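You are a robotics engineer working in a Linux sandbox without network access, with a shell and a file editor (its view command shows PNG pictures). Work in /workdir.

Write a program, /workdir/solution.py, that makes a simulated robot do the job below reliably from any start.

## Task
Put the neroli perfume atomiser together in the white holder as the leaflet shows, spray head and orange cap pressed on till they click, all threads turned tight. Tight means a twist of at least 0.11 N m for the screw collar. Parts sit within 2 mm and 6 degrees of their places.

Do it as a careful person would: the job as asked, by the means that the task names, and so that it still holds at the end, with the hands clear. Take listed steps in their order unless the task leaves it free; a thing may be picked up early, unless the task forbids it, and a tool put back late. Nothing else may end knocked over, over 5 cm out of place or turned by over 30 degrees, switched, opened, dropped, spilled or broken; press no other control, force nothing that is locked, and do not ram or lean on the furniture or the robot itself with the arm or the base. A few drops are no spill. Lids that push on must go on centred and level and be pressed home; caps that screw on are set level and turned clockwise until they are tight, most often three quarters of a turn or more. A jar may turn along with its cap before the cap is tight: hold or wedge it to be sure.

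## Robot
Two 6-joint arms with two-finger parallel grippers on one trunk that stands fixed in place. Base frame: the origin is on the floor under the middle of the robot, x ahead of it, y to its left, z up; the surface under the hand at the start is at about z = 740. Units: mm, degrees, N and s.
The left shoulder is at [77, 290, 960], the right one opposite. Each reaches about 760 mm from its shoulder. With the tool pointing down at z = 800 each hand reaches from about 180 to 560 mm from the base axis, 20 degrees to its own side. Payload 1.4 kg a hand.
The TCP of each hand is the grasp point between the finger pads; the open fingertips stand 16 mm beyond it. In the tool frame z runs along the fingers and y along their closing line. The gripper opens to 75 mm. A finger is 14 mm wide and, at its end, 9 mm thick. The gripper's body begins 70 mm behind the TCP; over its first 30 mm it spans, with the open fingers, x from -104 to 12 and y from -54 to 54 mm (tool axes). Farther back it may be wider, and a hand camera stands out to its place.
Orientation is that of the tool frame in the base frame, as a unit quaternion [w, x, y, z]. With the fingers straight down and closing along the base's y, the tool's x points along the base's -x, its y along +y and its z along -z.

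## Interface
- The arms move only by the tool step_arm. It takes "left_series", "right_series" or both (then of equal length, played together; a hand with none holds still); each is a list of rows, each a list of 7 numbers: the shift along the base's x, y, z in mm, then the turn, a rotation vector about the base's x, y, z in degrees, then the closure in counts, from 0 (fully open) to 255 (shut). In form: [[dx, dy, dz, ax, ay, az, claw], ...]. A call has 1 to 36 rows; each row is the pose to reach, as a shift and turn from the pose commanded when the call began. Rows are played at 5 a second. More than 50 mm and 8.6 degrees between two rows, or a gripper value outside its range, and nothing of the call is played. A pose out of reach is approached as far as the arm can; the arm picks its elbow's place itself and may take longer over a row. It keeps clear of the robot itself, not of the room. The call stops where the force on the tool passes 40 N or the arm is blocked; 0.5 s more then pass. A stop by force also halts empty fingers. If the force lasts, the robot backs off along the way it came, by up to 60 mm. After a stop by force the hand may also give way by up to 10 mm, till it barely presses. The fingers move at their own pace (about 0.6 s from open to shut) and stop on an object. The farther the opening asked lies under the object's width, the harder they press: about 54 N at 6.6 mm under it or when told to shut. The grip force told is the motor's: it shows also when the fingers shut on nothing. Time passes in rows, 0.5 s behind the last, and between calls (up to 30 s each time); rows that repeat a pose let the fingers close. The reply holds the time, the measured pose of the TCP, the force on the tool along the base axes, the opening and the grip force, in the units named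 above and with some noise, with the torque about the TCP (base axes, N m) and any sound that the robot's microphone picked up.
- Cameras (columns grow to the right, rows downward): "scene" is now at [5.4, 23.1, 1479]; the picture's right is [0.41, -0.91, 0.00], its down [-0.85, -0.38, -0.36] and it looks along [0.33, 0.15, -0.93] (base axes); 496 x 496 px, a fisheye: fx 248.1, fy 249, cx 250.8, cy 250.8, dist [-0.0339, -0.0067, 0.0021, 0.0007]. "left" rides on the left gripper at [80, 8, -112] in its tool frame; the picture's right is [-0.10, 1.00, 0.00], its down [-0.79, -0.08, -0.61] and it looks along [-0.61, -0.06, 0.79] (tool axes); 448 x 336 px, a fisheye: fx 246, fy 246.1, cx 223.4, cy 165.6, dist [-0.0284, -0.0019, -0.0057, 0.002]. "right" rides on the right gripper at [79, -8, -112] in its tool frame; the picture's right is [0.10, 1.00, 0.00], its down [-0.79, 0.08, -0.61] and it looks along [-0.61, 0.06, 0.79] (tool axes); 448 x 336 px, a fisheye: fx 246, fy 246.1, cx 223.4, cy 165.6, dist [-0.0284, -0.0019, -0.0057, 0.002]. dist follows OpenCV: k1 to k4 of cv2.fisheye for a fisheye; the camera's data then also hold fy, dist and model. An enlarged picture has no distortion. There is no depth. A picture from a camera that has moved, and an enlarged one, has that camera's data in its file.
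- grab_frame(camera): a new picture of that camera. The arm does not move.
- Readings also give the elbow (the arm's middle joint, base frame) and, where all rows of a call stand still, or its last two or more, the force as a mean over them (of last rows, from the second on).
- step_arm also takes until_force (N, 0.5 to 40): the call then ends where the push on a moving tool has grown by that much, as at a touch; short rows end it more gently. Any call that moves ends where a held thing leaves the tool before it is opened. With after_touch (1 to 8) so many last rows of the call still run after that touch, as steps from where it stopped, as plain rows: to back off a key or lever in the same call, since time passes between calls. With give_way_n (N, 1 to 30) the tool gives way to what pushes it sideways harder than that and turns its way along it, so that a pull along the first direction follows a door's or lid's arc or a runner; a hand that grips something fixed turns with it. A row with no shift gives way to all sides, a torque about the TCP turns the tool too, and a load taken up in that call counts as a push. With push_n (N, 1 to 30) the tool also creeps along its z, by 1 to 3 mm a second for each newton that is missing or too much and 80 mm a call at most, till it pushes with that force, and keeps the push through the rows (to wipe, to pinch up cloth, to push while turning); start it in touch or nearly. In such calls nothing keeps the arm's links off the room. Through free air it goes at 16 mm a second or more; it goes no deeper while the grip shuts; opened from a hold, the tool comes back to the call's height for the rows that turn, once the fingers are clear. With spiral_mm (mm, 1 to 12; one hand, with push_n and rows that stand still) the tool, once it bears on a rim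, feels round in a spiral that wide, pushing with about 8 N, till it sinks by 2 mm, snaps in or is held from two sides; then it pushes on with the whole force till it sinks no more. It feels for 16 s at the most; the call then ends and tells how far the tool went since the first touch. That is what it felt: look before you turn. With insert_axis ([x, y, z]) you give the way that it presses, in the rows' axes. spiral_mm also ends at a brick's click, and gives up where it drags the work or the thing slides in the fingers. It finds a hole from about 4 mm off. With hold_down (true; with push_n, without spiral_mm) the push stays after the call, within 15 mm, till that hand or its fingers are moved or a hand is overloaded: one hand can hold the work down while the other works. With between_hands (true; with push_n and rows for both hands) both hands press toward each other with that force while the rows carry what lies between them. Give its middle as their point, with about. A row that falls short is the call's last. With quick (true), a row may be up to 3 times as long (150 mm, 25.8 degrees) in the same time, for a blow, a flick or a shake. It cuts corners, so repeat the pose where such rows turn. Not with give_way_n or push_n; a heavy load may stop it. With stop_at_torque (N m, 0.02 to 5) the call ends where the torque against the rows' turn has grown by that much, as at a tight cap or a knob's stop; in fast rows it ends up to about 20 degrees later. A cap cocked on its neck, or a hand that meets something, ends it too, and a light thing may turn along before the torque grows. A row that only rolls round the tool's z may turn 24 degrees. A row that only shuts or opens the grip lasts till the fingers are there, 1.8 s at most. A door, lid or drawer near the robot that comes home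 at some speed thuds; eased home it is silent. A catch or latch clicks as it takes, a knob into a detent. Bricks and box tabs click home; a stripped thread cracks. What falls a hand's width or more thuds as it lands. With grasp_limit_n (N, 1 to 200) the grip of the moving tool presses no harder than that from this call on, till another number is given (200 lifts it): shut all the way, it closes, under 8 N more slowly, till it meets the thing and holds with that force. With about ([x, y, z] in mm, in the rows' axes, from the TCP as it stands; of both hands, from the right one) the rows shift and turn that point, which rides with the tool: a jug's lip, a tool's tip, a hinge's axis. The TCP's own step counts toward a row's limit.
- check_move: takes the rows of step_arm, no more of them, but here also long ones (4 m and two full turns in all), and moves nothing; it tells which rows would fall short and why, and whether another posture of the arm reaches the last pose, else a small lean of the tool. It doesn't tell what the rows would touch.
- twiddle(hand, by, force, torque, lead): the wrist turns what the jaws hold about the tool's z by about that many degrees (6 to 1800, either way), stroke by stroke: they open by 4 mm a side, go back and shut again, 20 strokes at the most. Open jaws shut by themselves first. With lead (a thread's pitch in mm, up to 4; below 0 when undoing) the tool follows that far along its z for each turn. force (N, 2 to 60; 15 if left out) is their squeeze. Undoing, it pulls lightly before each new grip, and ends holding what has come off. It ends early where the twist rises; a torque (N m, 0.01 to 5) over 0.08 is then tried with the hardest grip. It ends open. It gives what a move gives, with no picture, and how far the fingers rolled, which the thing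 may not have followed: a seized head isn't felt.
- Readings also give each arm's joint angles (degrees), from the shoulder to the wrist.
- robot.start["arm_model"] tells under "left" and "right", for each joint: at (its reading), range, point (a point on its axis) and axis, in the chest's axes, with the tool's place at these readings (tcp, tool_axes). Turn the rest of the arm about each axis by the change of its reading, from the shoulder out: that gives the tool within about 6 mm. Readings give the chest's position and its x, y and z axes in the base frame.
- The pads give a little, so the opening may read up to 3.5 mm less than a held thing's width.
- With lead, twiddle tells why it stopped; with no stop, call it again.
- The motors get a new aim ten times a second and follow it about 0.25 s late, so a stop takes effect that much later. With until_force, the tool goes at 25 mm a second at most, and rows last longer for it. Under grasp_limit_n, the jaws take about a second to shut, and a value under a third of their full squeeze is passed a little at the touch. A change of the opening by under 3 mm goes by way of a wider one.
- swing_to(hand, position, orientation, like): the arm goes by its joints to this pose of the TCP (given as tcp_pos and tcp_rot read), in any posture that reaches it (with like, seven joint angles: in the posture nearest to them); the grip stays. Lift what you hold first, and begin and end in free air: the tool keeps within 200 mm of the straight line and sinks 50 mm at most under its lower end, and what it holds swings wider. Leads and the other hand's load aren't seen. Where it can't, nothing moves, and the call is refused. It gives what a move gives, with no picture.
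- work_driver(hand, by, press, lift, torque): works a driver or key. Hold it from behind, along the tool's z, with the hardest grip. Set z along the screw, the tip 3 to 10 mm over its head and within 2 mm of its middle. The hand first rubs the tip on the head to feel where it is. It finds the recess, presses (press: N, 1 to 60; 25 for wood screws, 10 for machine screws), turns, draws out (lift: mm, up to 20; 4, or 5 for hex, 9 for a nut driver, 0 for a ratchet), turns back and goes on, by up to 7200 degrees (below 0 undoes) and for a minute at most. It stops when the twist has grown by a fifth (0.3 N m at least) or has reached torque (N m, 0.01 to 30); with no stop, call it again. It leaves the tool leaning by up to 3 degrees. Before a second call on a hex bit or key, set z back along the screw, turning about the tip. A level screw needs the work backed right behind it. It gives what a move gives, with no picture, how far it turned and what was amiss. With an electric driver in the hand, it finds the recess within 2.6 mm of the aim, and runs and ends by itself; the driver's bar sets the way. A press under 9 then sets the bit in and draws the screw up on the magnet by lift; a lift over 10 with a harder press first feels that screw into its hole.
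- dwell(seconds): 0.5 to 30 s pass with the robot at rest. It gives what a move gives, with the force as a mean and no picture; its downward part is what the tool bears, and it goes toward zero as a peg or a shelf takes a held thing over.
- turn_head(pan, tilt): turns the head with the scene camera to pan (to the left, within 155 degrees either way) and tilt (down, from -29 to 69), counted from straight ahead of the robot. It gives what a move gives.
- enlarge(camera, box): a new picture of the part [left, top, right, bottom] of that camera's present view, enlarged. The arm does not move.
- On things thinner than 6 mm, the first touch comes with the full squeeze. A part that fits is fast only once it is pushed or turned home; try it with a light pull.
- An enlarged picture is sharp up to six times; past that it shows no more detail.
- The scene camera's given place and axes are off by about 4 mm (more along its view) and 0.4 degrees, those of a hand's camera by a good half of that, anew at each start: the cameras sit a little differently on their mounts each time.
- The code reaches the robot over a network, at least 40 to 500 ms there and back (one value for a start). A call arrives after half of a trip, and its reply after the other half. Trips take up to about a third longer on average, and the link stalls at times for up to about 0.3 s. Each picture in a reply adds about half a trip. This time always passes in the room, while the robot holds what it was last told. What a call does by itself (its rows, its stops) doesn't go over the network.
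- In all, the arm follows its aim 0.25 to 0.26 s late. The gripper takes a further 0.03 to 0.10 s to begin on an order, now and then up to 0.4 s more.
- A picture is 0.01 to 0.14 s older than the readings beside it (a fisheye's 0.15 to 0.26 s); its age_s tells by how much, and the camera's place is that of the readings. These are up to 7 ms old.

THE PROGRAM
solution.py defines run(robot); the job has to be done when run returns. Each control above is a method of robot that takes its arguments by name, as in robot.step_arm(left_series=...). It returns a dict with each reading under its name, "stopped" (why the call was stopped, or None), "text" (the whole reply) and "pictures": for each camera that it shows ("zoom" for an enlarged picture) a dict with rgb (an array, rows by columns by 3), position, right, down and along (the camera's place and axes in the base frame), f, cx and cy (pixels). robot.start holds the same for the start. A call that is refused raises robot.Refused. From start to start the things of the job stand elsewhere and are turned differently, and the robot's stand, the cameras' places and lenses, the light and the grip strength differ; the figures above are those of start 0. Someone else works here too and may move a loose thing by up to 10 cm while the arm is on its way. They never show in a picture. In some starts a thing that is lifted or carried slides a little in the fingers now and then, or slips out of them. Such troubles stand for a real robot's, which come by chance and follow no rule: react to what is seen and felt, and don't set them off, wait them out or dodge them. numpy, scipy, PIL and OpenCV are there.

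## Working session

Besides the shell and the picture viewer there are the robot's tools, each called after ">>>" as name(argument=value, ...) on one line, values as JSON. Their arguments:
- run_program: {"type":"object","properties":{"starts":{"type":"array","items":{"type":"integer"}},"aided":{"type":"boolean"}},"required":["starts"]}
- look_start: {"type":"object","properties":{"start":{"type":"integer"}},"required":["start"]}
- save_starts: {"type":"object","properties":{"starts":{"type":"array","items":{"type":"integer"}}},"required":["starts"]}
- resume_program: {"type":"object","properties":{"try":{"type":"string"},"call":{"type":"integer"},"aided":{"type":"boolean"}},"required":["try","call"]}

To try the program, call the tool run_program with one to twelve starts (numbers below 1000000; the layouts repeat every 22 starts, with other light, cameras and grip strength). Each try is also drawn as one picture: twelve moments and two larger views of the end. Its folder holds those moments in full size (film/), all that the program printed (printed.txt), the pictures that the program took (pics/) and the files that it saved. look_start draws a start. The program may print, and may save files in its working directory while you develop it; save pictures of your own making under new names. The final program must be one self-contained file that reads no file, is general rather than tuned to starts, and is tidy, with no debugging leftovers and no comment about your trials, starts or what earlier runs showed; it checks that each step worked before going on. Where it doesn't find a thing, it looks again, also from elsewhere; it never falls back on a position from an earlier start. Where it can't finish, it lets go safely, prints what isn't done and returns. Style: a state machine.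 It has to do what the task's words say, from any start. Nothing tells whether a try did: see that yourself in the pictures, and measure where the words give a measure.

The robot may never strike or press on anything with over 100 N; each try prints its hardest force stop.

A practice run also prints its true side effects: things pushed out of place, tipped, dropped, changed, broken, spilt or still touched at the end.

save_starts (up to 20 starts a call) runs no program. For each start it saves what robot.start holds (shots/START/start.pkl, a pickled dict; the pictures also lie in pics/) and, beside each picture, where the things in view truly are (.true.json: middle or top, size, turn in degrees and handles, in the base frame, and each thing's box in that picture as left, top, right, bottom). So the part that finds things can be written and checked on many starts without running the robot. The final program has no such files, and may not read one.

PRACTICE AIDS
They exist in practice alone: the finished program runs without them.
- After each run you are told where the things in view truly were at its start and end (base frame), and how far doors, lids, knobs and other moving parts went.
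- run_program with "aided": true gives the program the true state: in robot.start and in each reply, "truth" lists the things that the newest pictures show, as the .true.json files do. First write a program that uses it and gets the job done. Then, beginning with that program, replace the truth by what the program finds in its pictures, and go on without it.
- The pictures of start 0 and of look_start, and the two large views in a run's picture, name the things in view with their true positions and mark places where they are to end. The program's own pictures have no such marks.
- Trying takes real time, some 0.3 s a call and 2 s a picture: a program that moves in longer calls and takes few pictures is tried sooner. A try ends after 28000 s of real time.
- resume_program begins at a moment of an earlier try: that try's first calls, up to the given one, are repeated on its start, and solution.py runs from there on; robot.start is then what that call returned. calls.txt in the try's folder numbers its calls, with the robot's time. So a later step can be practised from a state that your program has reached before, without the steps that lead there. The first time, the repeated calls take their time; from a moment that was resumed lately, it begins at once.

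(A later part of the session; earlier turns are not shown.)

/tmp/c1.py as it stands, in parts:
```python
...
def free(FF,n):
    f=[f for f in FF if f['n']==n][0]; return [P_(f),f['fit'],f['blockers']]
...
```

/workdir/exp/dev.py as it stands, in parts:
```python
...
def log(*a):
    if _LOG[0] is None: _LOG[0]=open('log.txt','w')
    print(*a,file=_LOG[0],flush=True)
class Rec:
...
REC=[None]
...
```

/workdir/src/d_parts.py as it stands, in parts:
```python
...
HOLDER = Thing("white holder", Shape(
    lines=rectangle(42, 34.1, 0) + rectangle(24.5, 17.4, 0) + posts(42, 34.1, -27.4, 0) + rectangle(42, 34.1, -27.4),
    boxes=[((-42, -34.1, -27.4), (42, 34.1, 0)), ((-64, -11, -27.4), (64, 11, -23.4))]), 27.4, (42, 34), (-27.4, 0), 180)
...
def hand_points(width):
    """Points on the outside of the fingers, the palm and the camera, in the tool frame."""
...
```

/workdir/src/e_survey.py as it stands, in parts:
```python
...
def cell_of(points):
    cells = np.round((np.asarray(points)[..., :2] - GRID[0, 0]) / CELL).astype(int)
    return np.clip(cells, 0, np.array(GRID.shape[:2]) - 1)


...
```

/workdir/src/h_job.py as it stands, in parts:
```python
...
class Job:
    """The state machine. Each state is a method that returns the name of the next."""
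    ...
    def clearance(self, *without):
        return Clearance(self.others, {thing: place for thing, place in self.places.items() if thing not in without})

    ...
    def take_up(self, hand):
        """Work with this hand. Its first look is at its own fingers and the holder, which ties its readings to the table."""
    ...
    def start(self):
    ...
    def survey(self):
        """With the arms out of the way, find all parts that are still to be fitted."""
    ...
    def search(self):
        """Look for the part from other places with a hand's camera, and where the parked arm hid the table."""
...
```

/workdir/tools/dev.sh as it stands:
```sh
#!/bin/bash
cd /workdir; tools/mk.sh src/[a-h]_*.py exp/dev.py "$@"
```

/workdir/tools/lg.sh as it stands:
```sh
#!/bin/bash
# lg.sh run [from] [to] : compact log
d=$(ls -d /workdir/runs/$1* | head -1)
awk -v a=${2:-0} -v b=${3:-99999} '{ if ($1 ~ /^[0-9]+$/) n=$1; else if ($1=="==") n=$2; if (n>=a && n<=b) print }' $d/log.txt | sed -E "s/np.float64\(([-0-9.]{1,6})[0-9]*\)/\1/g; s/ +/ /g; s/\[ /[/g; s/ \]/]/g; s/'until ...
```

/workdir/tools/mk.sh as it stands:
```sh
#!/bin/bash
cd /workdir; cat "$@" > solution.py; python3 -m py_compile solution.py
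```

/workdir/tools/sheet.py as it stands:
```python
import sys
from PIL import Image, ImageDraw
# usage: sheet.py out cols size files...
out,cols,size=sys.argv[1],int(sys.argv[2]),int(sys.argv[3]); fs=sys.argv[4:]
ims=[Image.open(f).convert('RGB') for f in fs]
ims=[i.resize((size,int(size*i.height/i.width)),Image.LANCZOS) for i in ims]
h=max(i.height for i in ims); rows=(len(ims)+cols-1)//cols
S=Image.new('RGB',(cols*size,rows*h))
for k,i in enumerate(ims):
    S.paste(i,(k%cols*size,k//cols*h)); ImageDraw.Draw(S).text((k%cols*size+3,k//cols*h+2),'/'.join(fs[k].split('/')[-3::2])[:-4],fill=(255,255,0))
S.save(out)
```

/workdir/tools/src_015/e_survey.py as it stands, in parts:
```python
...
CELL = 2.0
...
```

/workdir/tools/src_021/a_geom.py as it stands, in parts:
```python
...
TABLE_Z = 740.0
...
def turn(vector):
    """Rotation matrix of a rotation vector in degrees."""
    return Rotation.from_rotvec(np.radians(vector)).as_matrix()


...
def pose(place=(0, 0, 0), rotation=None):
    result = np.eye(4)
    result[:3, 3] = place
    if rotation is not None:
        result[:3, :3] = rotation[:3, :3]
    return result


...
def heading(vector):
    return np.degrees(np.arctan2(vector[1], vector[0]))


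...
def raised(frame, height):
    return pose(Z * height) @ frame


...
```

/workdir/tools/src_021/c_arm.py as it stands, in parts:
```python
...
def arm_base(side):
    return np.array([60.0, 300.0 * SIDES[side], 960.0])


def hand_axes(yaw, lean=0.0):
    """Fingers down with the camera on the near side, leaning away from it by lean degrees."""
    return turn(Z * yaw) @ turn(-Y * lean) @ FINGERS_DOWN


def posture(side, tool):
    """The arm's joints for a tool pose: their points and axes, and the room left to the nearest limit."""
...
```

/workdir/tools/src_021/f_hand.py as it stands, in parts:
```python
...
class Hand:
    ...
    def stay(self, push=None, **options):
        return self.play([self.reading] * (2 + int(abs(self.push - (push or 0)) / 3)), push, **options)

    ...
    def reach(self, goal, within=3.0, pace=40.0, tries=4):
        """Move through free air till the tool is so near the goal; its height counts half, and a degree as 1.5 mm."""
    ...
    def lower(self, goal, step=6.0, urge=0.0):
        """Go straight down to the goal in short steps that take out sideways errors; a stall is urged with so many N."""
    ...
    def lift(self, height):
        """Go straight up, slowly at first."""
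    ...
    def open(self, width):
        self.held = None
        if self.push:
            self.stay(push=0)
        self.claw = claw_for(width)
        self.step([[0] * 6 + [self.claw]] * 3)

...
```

```bash
cd /workdir && tools/lg.sh 020_start34 428 452 | cut -c1-260; tools/lg.sh 020_start34 535 556 | cut -c1-260; d=runs/020_start34; tools/py tools/sheet.py /tmp/a.png 3 500 $d/ov_438_0.jpg $d/ov_444_0.jpg $d/ov_466_0.jpg $d/ov_470_0.jpg $d/ov_537_0.jpg $d/ov_541_0.jpg
```

```text
 429 locate orange cap at [559.5 92.1] -> (array([559.5, 92.]), 0) 0.89 ([547.0, 91.0, 761.0], -71.0, 0)
 430 locate pump stand at [568.7 163.] -> (array([568.7, 163.]), 88) 0.81 ([556.0, 160.0, 781.0], -93.0, 0)
== 434 plan orange cap t=1222
plan (19.66, 'right', Grip(yaw=56, lean=40, shallow=False), 36, 40.0, None) tilt 0.0
 435 r 3x[0. 0. 0. 0. 0. 0. 0.] -> [204.3 -406.6 1019.] F[0.6 0. 0.2] T[0.01, 0.02, -0.04] w75.2 g0.0
== 435 approach orange cap t=1247
 436 r 24x[297.8 378.2 -110.2 6.9 -41.3 81.9 0.] -> [500.9 -30.8 910.6] F[-1.1 -1.5 0.7] T[0.0, 0.03, -0.01] w75.2 g0.0
 437 r 2x[-3.8 43.7 -8.5 1.9 -1.4 5.3 0.] -> [498.6 12.6 903.2] F[1.4 1.5 0.7] T[-0.01, 0.01, -0.02] w75.2 g0.1
 438 fit orange cap s=0.84 n=224 d=[2.3 5.1 -0. -0. -0.1 -0.] sig=[8.2 8.2 1.4 0.4 0.4 8.] f=908 dist=299
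 439 r 3x[0. 0. 0. 0. 0. 0. 105.4] -> [498.5 15.7 903.5] F[0.9 -0.3 0.7] T[0.02, 0.02, -0.03] w44.1 g0.0
 440 r 4x[53.8 85.4 -5.9 3.5 -4.4 -0.3 105.4] -> [551.4 99.8 895.7] F[-3.3 -2.8 -0.9] T[0.06, 0.01, 0.0] w44.1 g0.0
 441 r 3x[0.8 -0.9 -63.8 -3.9 4.8 -0.3 105.4] -> [552.6 100.4 833.5] F[2.8 1.6 0.] T[-0.03, 0.05, 0.05] w44.1 g0.1
 442 r 1x[0.2 -1.6 -24.4 0. 0.3 -0.1 105.4] -> [554.6 99.4 812.8] F[1.9 1.2 1.3] T[0.03, 0.02, 0.01] w44.1 g0.1
 443 r 1x[-1.8 1.6 2.1 0.1 -0.2 0.3 105.4] -> [553.4 100.7 812.9] F[0.8 0.4 0.9] T[-0.01, 0.01, 0.0] w44.1 g0.0
 444 fit orange cap s=0.79 n=358 d=[-2.8 -4.9 -0.2 -0.1 0. -0.] sig=[2.6 2.6 1.3 0.4 0.3 2.] f=785 dist=166
 445 r 1x[-2. -7.9 -1.8 -0.3 0.1 -0.1 105.4] -> [551. 95.4 808.2] F[-1.9 -1.9 1.2] T[0.04, -0.01, 0.0] w44.1 g0.1
== 445 grasp orange cap t=1266
 446 r 2x[-1.3 -0.3 -10.7 -0.2 0.2 0.1 105.4] {uf: 12} -> [551.7 97. 807.5] F[1.4 -0.3 3.2] T[0.12, 0.03, 0.05] w44.1 g0.1
 447 r 2x[0.3 -0.1 -0.6 -0.1 0.1 -0.1 105.4] {uf: 12} -> [550.9 96.4 806.7] F[-1.4 -1. 1.4] T[-0.02, -0.01, 0.03] w44.1 g0.1
at grasp [-21.8 -0. -22.8 -0.1 -0.8 -0.2]
TROUBLE the fingers met something beside the orange cap
== 447 regain orange cap t=1272
 448 r 3x[0. 0. 0. 0. 0. 0. 105.1] -> [550.9 96.5 806.8] F[-0.5 0.4 1.9] T[0.02, 0.04, 0.0] w44.1 g0.4
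 449 r 2x[2.5 2.7 22. 1. -1. 0.1 105.1] -> [547.1 93.9 806.1] F[-2.5 -2.3 -0.3] T[0.03, -0.04, 0.01] w44.1 g0.0
 450 r 3x[2.8 1.8 6.9 0.6 -0.7 -0.2 105.1] -> [551.6 96.6 819.4] F[-1.1 -1.4 -0.5] T[-0.01, -0.01, -0.03] w44.1 g0.0
 451 r 5x[-0.5 0. 27.1 0.1 0. -0. 105.1] -> [552.4 97.1 846.4] F[4.7 3.5 0.7] T[-0.01, 0.01, 0.01] w44.1 g0.1
 452 r 6x[-12. -9.3 23.1 -0.3 0.6 -0. 105.1] -> [540.3 86. 870.1] F[2.1 3.5 0.1] T[0.01, 0.04, -0.03] w44.1 g0.0
== 535 plan orange cap t=1519
plan (4.64, 'left', Grip(yaw=12, lean=35, shallow=False), 336, 35.0, None) tilt 0.0
== 535 approach orange cap t=1522
 536 l 23x[259.3 -344.7 -121.6 13.7 -29.9 -24.2 0.] -> [474. 74. 903.] F[0.3 -1. 0.3] T[-0.02, 0.06, -0.03] w74.9 g0.0
 537 fit orange cap s=0.65 n=229 d=[-1.1 0. -1.6 -0.1 0.2 -0.] sig=[8.3 8.3 1.6 0.4 0.4 8.] f=921 dist=298
 538 l 3x[0. 0. 0. 0. 0. 0. 105.4] -> [474.3 73.6 901.9] F[0.4 -0.6 0.3] T[0.02, 0.0, 0.0] w43.9 g0.1
 539 l 4x[79.3 18. -62.3 -0.2 -0.1 -0.1 105.4] -> [552.6 89.9 842.2] F[-2. 1. -0.1] T[0.01, 0.03, 0.01] w43.9 g0.0
 540 l 2x[-2.6 0.4 -34.1 0. 0.4 -0.2 105.4] -> [551.2 90.4 810.5] F[-1.6 1.5 0.8] T[-0.03, -0.01, 0.05] w43.9 g0.1
 541 fit orange cap s=0.71 n=360 d=[-0.2 3.5 -1.4 0.1 0. -0.] sig=[2.7 2.7 1.3 0.4 0.4 2.] f=869 dist=177
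 542 l 1x[0.6 3.3 0.8 -0.1 -0.4 0.1 105.4] -> [551.8 91.8 808.3] F[0.1 -0.3 0.6] T[0.02, 0.01, -0.02] w43.9 g0.1
== 542 grasp orange cap t=1539
 543 l 2x[-1.7 1.2 -8.7 0.2 0.6 -0.1 105.4] {uf: 12} -> [551.2 93.7 803.5] F[2.1 -0.9 -0.7] T[0.02, 0.03, 0.05] w43.9 g0.0
 544 l 2x[0.9 -2.2 -3.2 -0. -0.3 -0.1 105.4] {uf: 12} -> [551.8 93.6 798.2] F[1.1 -0.8 1.5] T[0.0, 0.0, 0.02] w43.9 g0.0
 545 l 2x[0.2 -1. -4.7 -0.1 -0.1 0.1 105.4] {uf: 12} -> [551.4 92.1 793.4] F[-0.4 0.2 0.8] T[-0.01, 0.0, -0.02] w43.9 g0.0
 546 l 2x[-0.5 0.9 -5.5 0.1 0.1 0.1 105.4] {uf: 12} -> [551.1 93.1 787.9] F[-0.4 0. 0.] T[0.01, 0.0, 0.02] w43.9 g0.1
 547 l 2x[0.8 -0.7 -4.5 -0.1 -0.2 -0. 105.4] {uf: 12} -> [552.1 91.9 784.3] F[0.1 -0.5 1.2] T[0.03, 0.0, 0.03] w43.9 g0.3
 548 l 2x[-1.2 0.7 -4. 0.2 0.3 0. 105.4] {uf: 12} -> [551.1 93. 780.8] F[-0.9 1.5 0.9] T[0.0, -0.06, 0.04] w43.9 g0.1
 549 l 2x[0.1 -0.3 -3.3 -0. -0.1 -0. 105.4] {uf: 12} -> [551.5 93.5 780.4] F[-3. 0.7 3.9] T[0.09, -0.08, 0.07] w43.9 g0.0
 550 l 2x[-0.1 -0.4 -0.4 -0. -0. -0. 105.4] {uf: 12} -> [551.4 92.1 780.5] F[-0.9 0.4 1.8] T[0.05, -0.04, 0.03] w43.9 g0.0
at grasp [-6. -1.2 -6.8 0.4 -0.7 -0.1]
TROUBLE the fingers met something beside the orange cap
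== 550 regain orange cap t=1547
 551 l 3x[0. 0. 0. 0. 0. 0. 105.7] -> [551.6 92.1 780.5] F[-1.6 0.9 2.4] T[0.03, -0.09, 0.04] w44.4 g0.5
 552 l 2x[3.1 -1.6 21.7 -0.5 -1.2 -0.2 105.7] -> [549.9 92.4 785.9] F[0.1 0.5 -0.2] T[0.0, -0.02, 0.0] w43.7 g0.1
 553 l 5x[1.4 0.5 22.6 -0.1 -0.2 0.1 105.7] -> [552. 93.1 809.1] F[-0.9 -0.1 -0.5] T[-0.03, 0.0, 0.02] w43.7 g0.0
 554 l 5x[-0.5 -1.1 23.7 0. -0. -0.2 105.7] -> [551.6 91.5 833.5] F[1.1 -0.1 -0.1] T[-0.01, -0.03, -0.01] w43.7 g0.0
 555 l 5x[0.3 1. 24.4 0.1 -0. 0. 105.7] -> [552.1 92.1 858.1] F[-0.5 0.4 -0.6] T[0.03, -0.01, 0.01] w43.7 g0.0
 556 l 5x[-0.3 -0.1 24.6 -0.1 0.1 -0. 105.7] -> [552.2 92.1 882.3] F[0.2 0.4 -1.1] T[0.0, -0.01, 0.0] w43.7 g0.1
```

View /tmp/a.png

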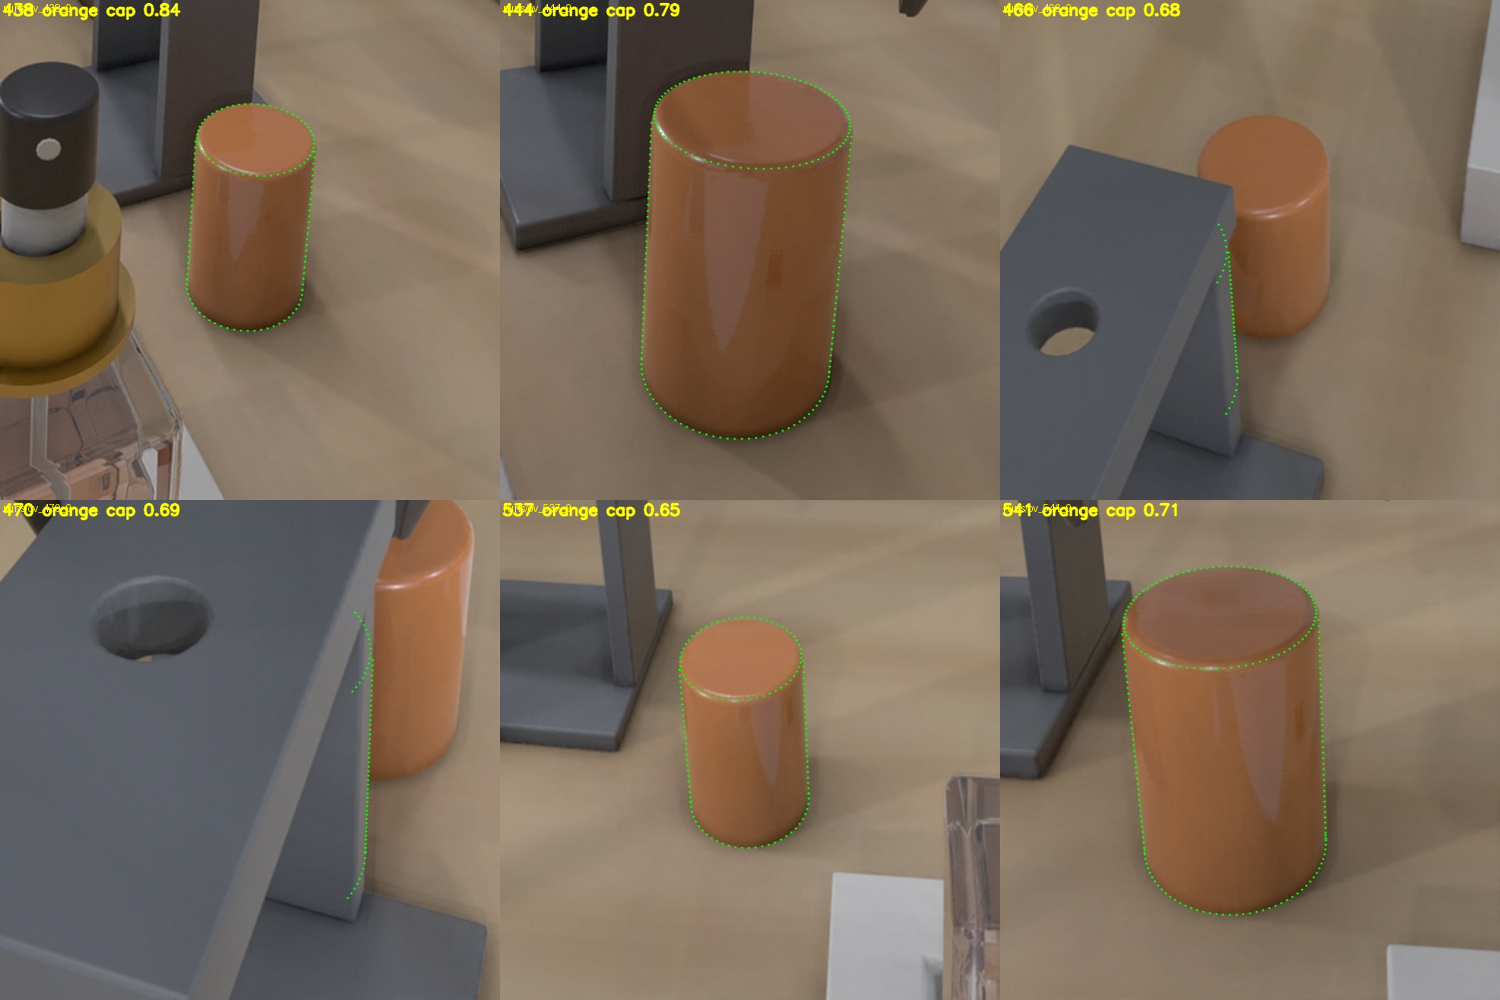

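```bash
cd /workdir && grep -n "locate pump stand\|^clearing" runs/020_start34/log.txt | sed -E "s/np.float64\(([-0-9.]{1,6})[0-9]*\)/\1/g; s/ +/ /g" | cut -c1-200; tools/lg.sh 020_start34 492 535 | cut -c1-170 | grep -v "^ [0-9]* [lr] "
```

```text
8: 18 locate pump stand at [554. 140.] -> (array([568.3, 153.7]), 88) 0.50 ([556.0, 160.0, 781.0], -93.0, 0)
10: 19 locate pump stand at [534. 154.] -> (array([523.9, 159.7]), 88) 0.29 ([556.0, 160.0, 781.0], -93.0, 0)
11: 20 locate pump stand at [554. 184.] -> (array([569.5, 173. ]), 88) 0.48 ([556.0, 160.0, 781.0], -93.0, 0)
12: 21 locate pump stand at [558. 162.] -> (array([568.6, 162.9]), 88) 0.80 ([556.0, 160.0, 781.0], -93.0, 0)
79: 80 locate pump stand at [568.4 163. ] -> (array([569.2, 163.4]), 88) 0.78 ([556.0, 160.0, 781.0], -93.0, 0)
147: 138 locate pump stand at [568.9 163.4] -> (array([569.2, 163.4]), 88) 0.78 ([556.0, 160.0, 781.0], -93.0, 0)
229: 211 locate pump stand at [567.8 165.9] -> (array([568.7, 163. ]), 88) 0.80 ([556.0, 160.0, 781.0], -93.0, 0)
263: 240 locate pump stand at [568.7 163. ] -> (array([568.7, 163. ]), 88) 0.80 ([556.0, 160.0, 781.0], -93.0, 0)
421: 373 locate pump stand at [568.7 163. ] -> (array([568.7, 163. ]), 88) 0.81 ([556.0, 160.0, 781.0], -93.0, 0)
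492: 430 locate pump stand at [568.7 163. ] -> (array([568.7, 163. ]), 88) 0.81 ([556.0, 160.0, 781.0], -93.0, 0)
524: 458 locate pump stand at [568.7 163. ] -> (array([569.7, 164.1]), 88) 0.80 ([557.0, 161.0, 781.0], -93.0, 0)
557: 487 locate pump stand at [569.7 164.1] -> (array([569.6, 164.1]), 88) 0.81 ([557.0, 161.0, 781.0], -93.0, 0)
562:clearing (3.2256, 'left', Grip(yaw=270, lean=40, shallow=False), 357.67, 40, array([600.7, 163. , 740. ]))
607: 531 locate pump stand at [604.7 162.3] -> (array([606.6, 160.9]), 88) 0.79 ([593.0, 158.0, 781.0], -92.0, 0)
642: 562 locate pump stand at [606.6 160.9] -> (array([607.5, 160.8]), 88) 0.79 ([594.0, 158.0, 781.0], -92.0, 0)
 492 locate orange cap at [562.8 93.8] -> (array([559.9, 91.8]), 0) 0.93 ([548.0, 90.0, 761.0], -71.0, 0)
 492 locate orange cap at [562.8 93.8] -> (array([541.4, 89.]), -170) 0.52 ([548.0, 90.0, 761.0], -71.0, 0)
== 492 plan orange cap t=1408
plan (22.77, 'left', Grip(yaw=292, lean=22, shallow=False), 336, 22.0, None) tilt 0.0
clearing (3.22, 'left', Grip(yaw=270, lean=40, shallow=False), 357.67, 40, array([600.7, 163. , 740.]))
== 493 approach pump stand t=1442
 495 fit pump stand s=0.61 n=324 d=[-1. 1.8 -1.2 -0.2 -0. -0.2] sig=[8.2 8.3 1.6 0.4 0.4 8.] f=636 dist=279
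 499 fit pump stand s=0.67 n=376 d=[0.6 -0.5 -0.4 -0.1 -0. -0.2] sig=[2.7 2.8 1.2 0.3 0.3 2.] f=579 dist=197
== 500 grasp pump stand t=1462
at grasp [0.5 -0. -0.6 0.2 0.1 -0.1]
 505 fit pump stand s=0.71 n=383 d=[-0.1 -0. 0.5 -0.6 -0.2 0.1] sig=[1.9 6.5 2.8 4. 1.2 1.2] f=573 dist=185
== 510 set_down pump stand t=1477
 512 fit pump stand s=0.69 n=383 d=[0.9 0.9 0.1 1.2 -0.2 0.2] sig=[1.9 6.4 2.8 4. 1.2 1.2] f=574 dist=185
set down (740.52, 823.25) 0.59
== 526 survey pump stand t=1500
 530 locate orange cap at [559.9 91.8] -> (array([560. , 91.9]), 0) 0.90 ([548.0, 90.0, 761.0], -71.0, 0)
 530 locate orange cap at [559.9 91.8] -> (array([541.5, 88.4]), -170) 0.58 ([548.0, 90.0, 761.0], -71.0, 0)
 531 locate pump stand at [604.7 162.3] -> (array([606.6, 160.9]), 88) 0.79 ([593.0, 158.0, 781.0], -92.0, 0)
== 535 plan orange cap t=1519
plan (4.64, 'left', Grip(yaw=12, lean=35, shallow=False), 336, 35.0, None) tilt 0.0
== 535 approach orange cap t=1522
```

```bash
cd /workdir && cat > /tmp/g.py <<'EOF'
import glob,re
for d in sorted(glob.glob('/workdir/runs/01[67]_*')+glob.glob('/workdir/runs/020_*')):
    plan=None
    for l in open(d+'/log.txt'):
        l=re.sub(r'np.float64\(([-0-9.]{1,6})[0-9]*\)',r'\1',l)
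        if l.startswith('=='): st=l.strip()
        if l.startswith('plan ('): plan=l.strip()
        if l.startswith('clearing ('): plan=l.strip()
        if l.startswith('at grasp'):
            v=[float(x) for x in re.findall(r'-?\d+\.\d*',l)]
            m=re.search(r'lean=(-?\d+)',plan)
            if m and (int(m.group(1))<0 or abs(v[2])>2.5): print(d[-12:],st[:34],re.sub(r'(\.\d)\d+',r'\1',plan)[:150].replace('shallow=','').replace('Grip',''),v[:3])
EOF
tools/py /tmp/g.py
```

```text
/016_start10 == 364 grasp orange cap t=983 plan (119.4, 'right', (yaw=180, lean=45, False), -59.4, -34.0, array([ 300., -340.])) tilt 88.9 [-15.1, 0.3, -10.8]
/016_start10 == 395 grasp orange cap t=1047 plan (120.9, 'right', (yaw=180, lean=45, False), -59.4, -34.0, array([ 300., -340.])) tilt 90.8 [-4.6, 0.9, -2.8]
/016_start10 == 433 grasp orange cap t=1117 plan (27.8, 'right', (yaw=120, lean=51, False), -68.4, -34.0, array([ 300., -380.])) tilt 180.0 [-1.2, 1.5, 2.7]
/016_start10 == 471 grasp orange cap t=1183 plan (16.0, 'right', (yaw=180, lean=51, False), -59.4, -34.0, array([ 300., -340.])) tilt 91.7 [1.0, 2.0, 2.7]
/016_start14 == 262 grasp spray head t=752 plan (13.0, 'right', (yaw=312, lean=0, False), 0, 0.0, None) tilt 0.0 [5.5, -6.5, 4.3]
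/016_start14 == 432 grasp orange cap t=1160 plan (1.4, 'right', (yaw=348, lean=15, False), 0, 15.0, None) tilt 0.0 [1.7, -0.5, 2.7]
s/016_start2 == 178 grasp collar t=429 plan (116.7, 'right', (yaw=0, lean=51, False), 34.9, 50.0, array([460., -20.])) tilt 0.0 [-19.3, 0.2, -7.5]
s/016_start2 == 206 grasp collar t=502 plan (117.3, 'right', (yaw=0, lean=51, False), 34.9, 50.0, array([460., -20.])) tilt 0.0 [-13.1, 1.4, -5.1]
s/016_start2 == 234 grasp collar t=585 plan (116.8, 'right', (yaw=0, lean=51, False), 34.9, 50.0, array([460., -20.])) tilt 0.0 [-12.1, 1.5, -6.4]
s/016_start2 == 265 grasp collar t=666 plan (116.7, 'right', (yaw=0, lean=51, False), 34.9, 50.0, array([460., -20.])) tilt 0.0 [-10.5, 0.7, -5.0]
s/016_start2 == 296 grasp collar t=731 plan (116.8, 'right', (yaw=0, lean=51, False), 34.9, 50.0, array([460., -20.])) tilt 0.0 [-7.2, 1.6, -2.7]
/020_start34 == 445 grasp orange cap t=1266 plan (19.6, 'right', (yaw=56, lean=40, False), 36, 40.0, None) tilt 0.0 [-21.8, -0.0, -22.8]
/020_start34 == 472 grasp orange cap t=1362 plan (16.4, 'left', (yaw=292, lean=22, False), 328, 22.0, None) tilt 0.0 [-10.4, -0.2, -20.6]
/020_start34 == 542 grasp orange cap t=1539 plan (4.6, 'left', (yaw=12, lean=35, False), 336, 35.0, None) tilt 0.0 [-6.0, -1.2, -6.8]
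/020_start45 == 87 grasp flask t=328 plan (7.5, 'right', (yaw=270, lean=22, False), -0.1, 22.0, None) tilt 0.0 [0.9, -1.8, 2.8]
/020_start48 == 84 grasp flask t=373 plan (26.4, 'left', (yaw=0, lean=40, False), -98.8, 40.9, array([340., -20.])) tilt 90.9 [-16.2, -0.1, -18.1]
/020_start49 == 257 grasp pump t=844 plan (25.0, 'right', (yaw=0, lean=-38, False), 40, 50.3, None) tilt 88.3 [4.0, 0.7, -4.7]
/020_start49 == 287 grasp pump t=933 plan (34.1, 'right', (yaw=0, lean=-38, False), 40, 52.3, None) tilt 90.3 [4.1, 0.6, -6.5]
/020_start49 == 316 grasp pump t=1004 plan (37.0, 'right', (yaw=0, lean=-38, False), 40, 50.3, None) tilt 88.3 [4.5, 0.7, -5.5]
/020_start49 == 391 grasp pump t=1217 plan (29.1, 'right', (yaw=0, lean=-38, False), 40, 51.6, None) tilt 89.6 [6.7, 0.3, -8.4]
/020_start49 == 423 grasp pump t=1310 plan (35.6, 'right', (yaw=0, lean=-38, False), 40, 52.0, None) tilt 90.0 [5.8, 0.2, -7.9]
/020_start49 == 496 grasp pump t=1494 plan (25.6, 'right', (yaw=0, lean=-38, False), 40, 50.5, None) tilt 88.5 [4.2, -1.5, -5.1]
```

```bash
cd /workdir && cat > exp/r5.py <<'EOF'
def run(robot):
    REC[0]=robot=Rec(robot); job=Job(robot); job.start(); job.survey()
    H=job.places[HOLDER][:3,3]
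    cl=job.clearance(); free=cv2.distanceTransform((cl.maps[1]<TABLE_Z+1).astype(np.uint8),cv2.DIST_L2,5)*CELL
    opts=[(min(free[tuple(cell_of(s))],150)-abs(np.linalg.norm(s-arm_base(h.side)[:2])-300)/2,k,s) for s in job.spots for k,h in enumerate(job.hands) if abs(s[1])<420]
    _,k,spot=max(opts,key=lambda o:o[0]); hand=job.hands[k]; print(spot,hand.side,free[tuple(cell_of(spot))])
    job.take_up(hand); hand.open(44); yaw=heading(spot-arm_base(hand.side)[:2])
    for lean,side in[(0,0),(-15,0),(-22,0),(-28,0),(-33,0),(-38,0),(-44,0),(-25,20),(-25,35),(-15,35),(0,30),(0,45),(0,-45),(0,58),(25,45),(35,30),(45,0),(0,0)]:
        axes=hand_axes(yaw,lean); axes=turn(turn(Z*yaw)@X*side)@axes
        low=(hand_points(44)@axes.T)[:,2].min(); tool=pose((*spot,TABLE_Z-low),axes)
        try:
            hand.reach(raised(tool,40),within=2.5); hand.lower(raised(tool,-8),step=4,urge=1.5); hand.stay(push=1.5)
            t=hand.tool; n=-t[2,:3]
            print(lean,side,'n',n.round(2).tolist(),'h %.1f model %.1f'%(t[2,3]-TABLE_Z,(hand_points(44)@n).max()),'F',hand.force,'T',(t[:3,:3].T@hand.torque*1000).round(),'room',round(posture(hand.side,t)[2]))
            hand.stay(push=0); hand.lift(45)
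        except Trouble as e: print(lean,side,e); hand.lift(50)
EOF
tools/dev.sh exp/r5.py
```

```text
(no output)
```

>>> run_program(starts=[0,3], aided=true)

```text
start 0: the program ran to its end; ended at 594 s after 399 calls; force stops 0; side effects: none; picture: runs/022_start0/film.png
truly, at the start (base frame, mm): neroli flask middle [563.0, 60.0, 780.0], turned 51.0 degrees; spray pump middle [434.0, 204.0, 797.0], turned -115.0 degrees; screw collar middle [414.0, 69.0, 748.0], turned -117.0 degrees; spray head middle [453.0, -268.0, 747.0], turned -108.0 degrees; perfume overcap middle [522.0, -202.0, 761.0], turned -14.0 degrees; pump holder middle [434.0, 204.0, 781.0], turned -115.0 degrees; red lipstick refill middle [436.0, 296.0, 779.0], turned -90.0 degrees; pink lipstick refill middle [484.0, 296.0, 779.0], turned -90.0 degrees; orange lipstick refill middle [436.0, 344.0, 779.0], turned -90.0 degrees; refill holder middle [460.0, 320.0, 754.0], turned -90.0 degrees; purple lipstick refill middle [484.0, 344.0, 779.0], turned -90.0 degrees; cream header sign middle [580.0, 290.0, 795.0], turned -90.0 degrees; slotted sign holder middle [580.0, 290.0, 749.0], turned -90.0 degrees
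truly, at the end (base frame, mm): neroli flask middle [563.0, 60.0, 780.0], turned 51.0 degrees; spray pump middle [434.0, 204.0, 797.0], turned -115.0 degrees; screw collar middle [414.0, 69.0, 748.0], turned -117.0 degrees; spray head middle [453.0, -268.0, 747.0], turned -108.0 degrees; perfume overcap middle [522.0, -202.0, 761.0], turned -14.0 degrees; orange lipstick refill middle [436.0, 344.0, 779.0], turned -90.0 degrees; supply carton middle [665.0, -485.0, 785.0], turned -86.0 degrees; red lipstick refill middle [436.0, 296.0, 779.0], turned -90.0 degrees; purple lipstick refill middle [484.0, 344.0, 779.0], turned -90.0 degrees; refill holder middle [460.0, 320.0, 754.0], turned -90.0 degrees; pink lipstick refill middle [484.0, 296.0, 779.0], turned -90.0 degrees; pump holder middle [434.0, 204.0, 781.0], turned -115.0 degrees; black tester stand middle [470.0, 640.0, 753.0], turned -90.0 degrees; cream header sign middle [580.0, 290.0, 795.0], turned -90.0 degrees
[ 340. -380.] right 151.20007
0 0 n [-0.0, -0.0, 1.0] h 13.3 model 16.1 F [1.3 1.2 4.5] T [106.  43.   0.] room 88
-15 0 n [-0.26, -0.0, 0.97] h 14.8 model 17.5 F [-1.   1.1  1.6] T [ 62. -19.  27.] room 77
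-22 0 n [-0.37, -0.0, 0.93] h 15.0 model 17.8 F [-3.3  0.9  1.3] T [ 50. -23.  -2.] room 59
-28 0 n [-0.48, 0.0, 0.88] h 16.3 model 17.8 F [-0.2 -0.2  2.5] T [ 48. -65.   3.] room 41
-33 0 n [-0.55, 0.01, 0.83] h 18.6 model 17.8 F [0.2 0.6 2.7] T [  3. -15.  26.] room 27
-38 0 n [-0.62, 0.01, 0.79] h 20.7 model 17.5 F [ 1.2 -0.6  1.6] T [ 39. -33.  19.] room 14
-44 0 n [-0.64, 0.0, 0.77] h 21.6 model 17.3 F [ 1.3 -0.1  0.7] T [35. -8.  3.] room 13
-25 20 n [-0.38, -0.34, 0.86] h 24.5 model 27.0 F [-1.  -1.1  2.2] T [ 27. -35.  21.] room 44
-25 35 n [-0.35, -0.58, 0.74] h 29.7 model 31.8 F [-0.5  0.   2. ] T [ 50. -21.  -7.] room 28
-15 35 n [-0.2, -0.57, 0.8] h 28.8 model 31.4 F [-1.3  1.3  1.8] T [ 45. -12.  40.] room 56
0 30 n [0.01, -0.5, 0.87] h 26.3 model 28.9 F [0.  0.1 3.6] T [76.  4. 13.] room 59
0 45 n [-0.0, -0.71, 0.71] h 29.9 model 32.6 F [-0.5  0.4  2.3] T [ 60. -12.   2.] room 46
0 -45 n [-0.0, 0.71, 0.71] h 31.4 model 32.5 F [-0.3 -0.3  2.6] T [-65.  27. -13.] room 46
0 58 n [-0.01, -0.85, 0.53] h 31.5 model 34.0 F [-0.4  1.5  3.3] T [ 55. -31. -11.] room 37
25 45 n [0.29, -0.71, 0.64] h 30.4 model 33.3 F [-0.3 -2.4  4. ] T [ 95.  22. -34.] room 38
35 30 n [0.51, -0.5, 0.7] h 27.0 model 29.2 F [-2.6 -0.6  7.8] T [168.  31.   0.] room 52
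45 0 n [0.71, 0.01, 0.71] h 14.3 model 15.7 F [-2.3  1.2  2.9] T [ 98.  19. -70.] room 9
0 0 n [-0.0, 0.01, 1.0] h 13.4 model 16.2 F [-0.1 -0.2  0.5] T [65. 44. 10.] room 88

start 3: the program ran to its end; ended at 414 s after 376 calls; force stops 0; side effects: none; picture: runs/022_start3/film.png
truly, at the start (base frame, mm): neroli flask middle [424.0, -215.0, 780.0], turned -147.0 degrees; screw collar middle [286.0, -346.0, 748.0], turned -56.0 degrees; spray head middle [573.0, -306.0, 747.0], turned -136.0 degrees; perfume overcap middle [516.0, -464.0, 761.0], turned 152.0 degrees; pump holder middle [537.0, -181.0, 781.0], turned -96.0 degrees; red lipstick refill middle [588.0, -99.0, 779.0], turned -135.0 degrees; leaflet middle [676.0, -549.0, 873.0], turned -141.0 degrees; orange lipstick refill middle [622.0, -65.0, 779.0], turned -135.0 degrees; pink lipstick refill middle [622.0, -133.0, 779.0], turned -135.0 degrees; refill holder middle [622.0, -99.0, 754.0], turned -135.0 degrees; supply carton middle [198.0, -813.0, 785.0], turned -131.0 degrees; purple lipstick refill middle [656.0, -99.0, 779.0], turned -135.0 degrees
truly, at the end (base frame, mm): neroli flask middle [424.0, -215.0, 780.0], turned -147.0 degrees; spray pump middle [537.0, -181.0, 797.0], turned -96.0 degrees; screw collar middle [286.0, -346.0, 748.0], turned -56.0 degrees; spray head middle [573.0, -306.0, 747.0], turned -136.0 degrees; perfume overcap middle [516.0, -464.0, 761.0], turned 152.0 degrees; pump holder middle [537.0, -181.0, 781.0], turned -96.0 degrees; red lipstick refill middle [588.0, -99.0, 779.0], turned -135.0 degrees; pink lipstick refill middle [622.0, -133.0, 779.0], turned -135.0 degrees; refill holder middle [622.0, -99.0, 754.0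], turned -135.0 degrees; orange lipstick refill middle [622.0, -65.0, 779.0], turned -135.0 degrees; purple lipstick refill middle [656.0, -99.0, 779.0], turned -135.0 degrees; cream header sign middle [686.0, -205.0, 795.0], turned -135.0 degrees; slotted sign holder middle [686.0, -205.0, 749.0], turned -135.0 degrees
[ 300. -140.] right 114.7566
0 0 n [-0.0, -0.0, 1.0] h 18.9 model 16.0 F [0.2 0.2 2.2] T [-53.  25. -10.] room 88
-15 0 n [-0.26, 0.0, 0.96] h 21.7 model 17.5 F [-0.7 -0.5  2.5] T [-27.  14. -28.] room 76
-22 0 n [-0.38, -0.0, 0.92] h 22.6 model 17.8 F [ 0.1 -0.8  2.7] T [-37.  -6. -26.] room 56
-28 0 n [-0.47, -0.0, 0.88] h 23.9 model 17.8 F [-0.7  0.   1.1] T [-39. -25. -44.] room 41
-33 0 n [-0.55, -0.0, 0.83] h 26.7 model 17.7 F [2.1 1.4 2.8] T [-54.  -6.   1.] room 27
-38 0 n [-0.62, -0.0, 0.78] h 29.3 model 17.4 F [-0.5 -0.4  2.1] T [-52. -19. -68.] room 13
-44 0 n [-0.71, -0.01, 0.71] h 40.2 model 27.4 F [-0.2  0.1 -0.1] T [13. 42. -1.] room 0
-25 20 n [-0.39, -0.34, 0.85] h 31.9 model 27.0 F [-0.7 -0.3  0.6] T [ 6. 17. 33.] room 42
-25 35 n [-0.35, -0.58, 0.74] h 37.7 model 31.8 F [-0.3 -0.1  0.4] T [ 68. -30. -59.] room 27
-15 35 n [-0.2, -0.57, 0.79] h 36.1 model 31.5 F [-0.1 -0.4  1.6] T [ 57.  32. -12.] room 54
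0 30 n [0.01, -0.5, 0.87] h 31.7 model 28.8 F [1.1 0.5 2.6] T [56. 27.  3.] room 59
0 45 n [-0.01, -0.71, 0.7] h 36.8 model 32.6 F [-0.6 -0.8  1. ] T [ 58. -45.  -2.] room 46
0 -45 n [-0.01, 0.71, 0.7] h 37.7 model 32.7 F [0.3 1.8 2.1] T [ -2.  -6. -37.] room 46
0 58 n [0.01, -0.85, 0.53] h 67.0 model 34.0 F [-1.2  0.1  3.8] T [ 481. -181. -203.] room 36
25 45 n [0.3, -0.7, 0.64] h 34.7 model 33.1 F [ 0.3 -1.3  3.6] T [ 37. -11. -45.] room 39
35 30 n [0.49, -0.5, 0.71] h 30.0 model 29.3 F [-1.6 -2.6  3. ] T [108. -20. -33.] room 53
45 0 n [0.7, -0.0, 0.71] h 16.9 model 15.5 F [-0.7  0.2  1.3] T [ 22. -17.   6.] room 10
0 0 n [-0.0, -0.0, 1.0] h 19.1 model 16.0 F [-0.4 -0.1  2.8] T [-30.  -8. -20.] room 88
```

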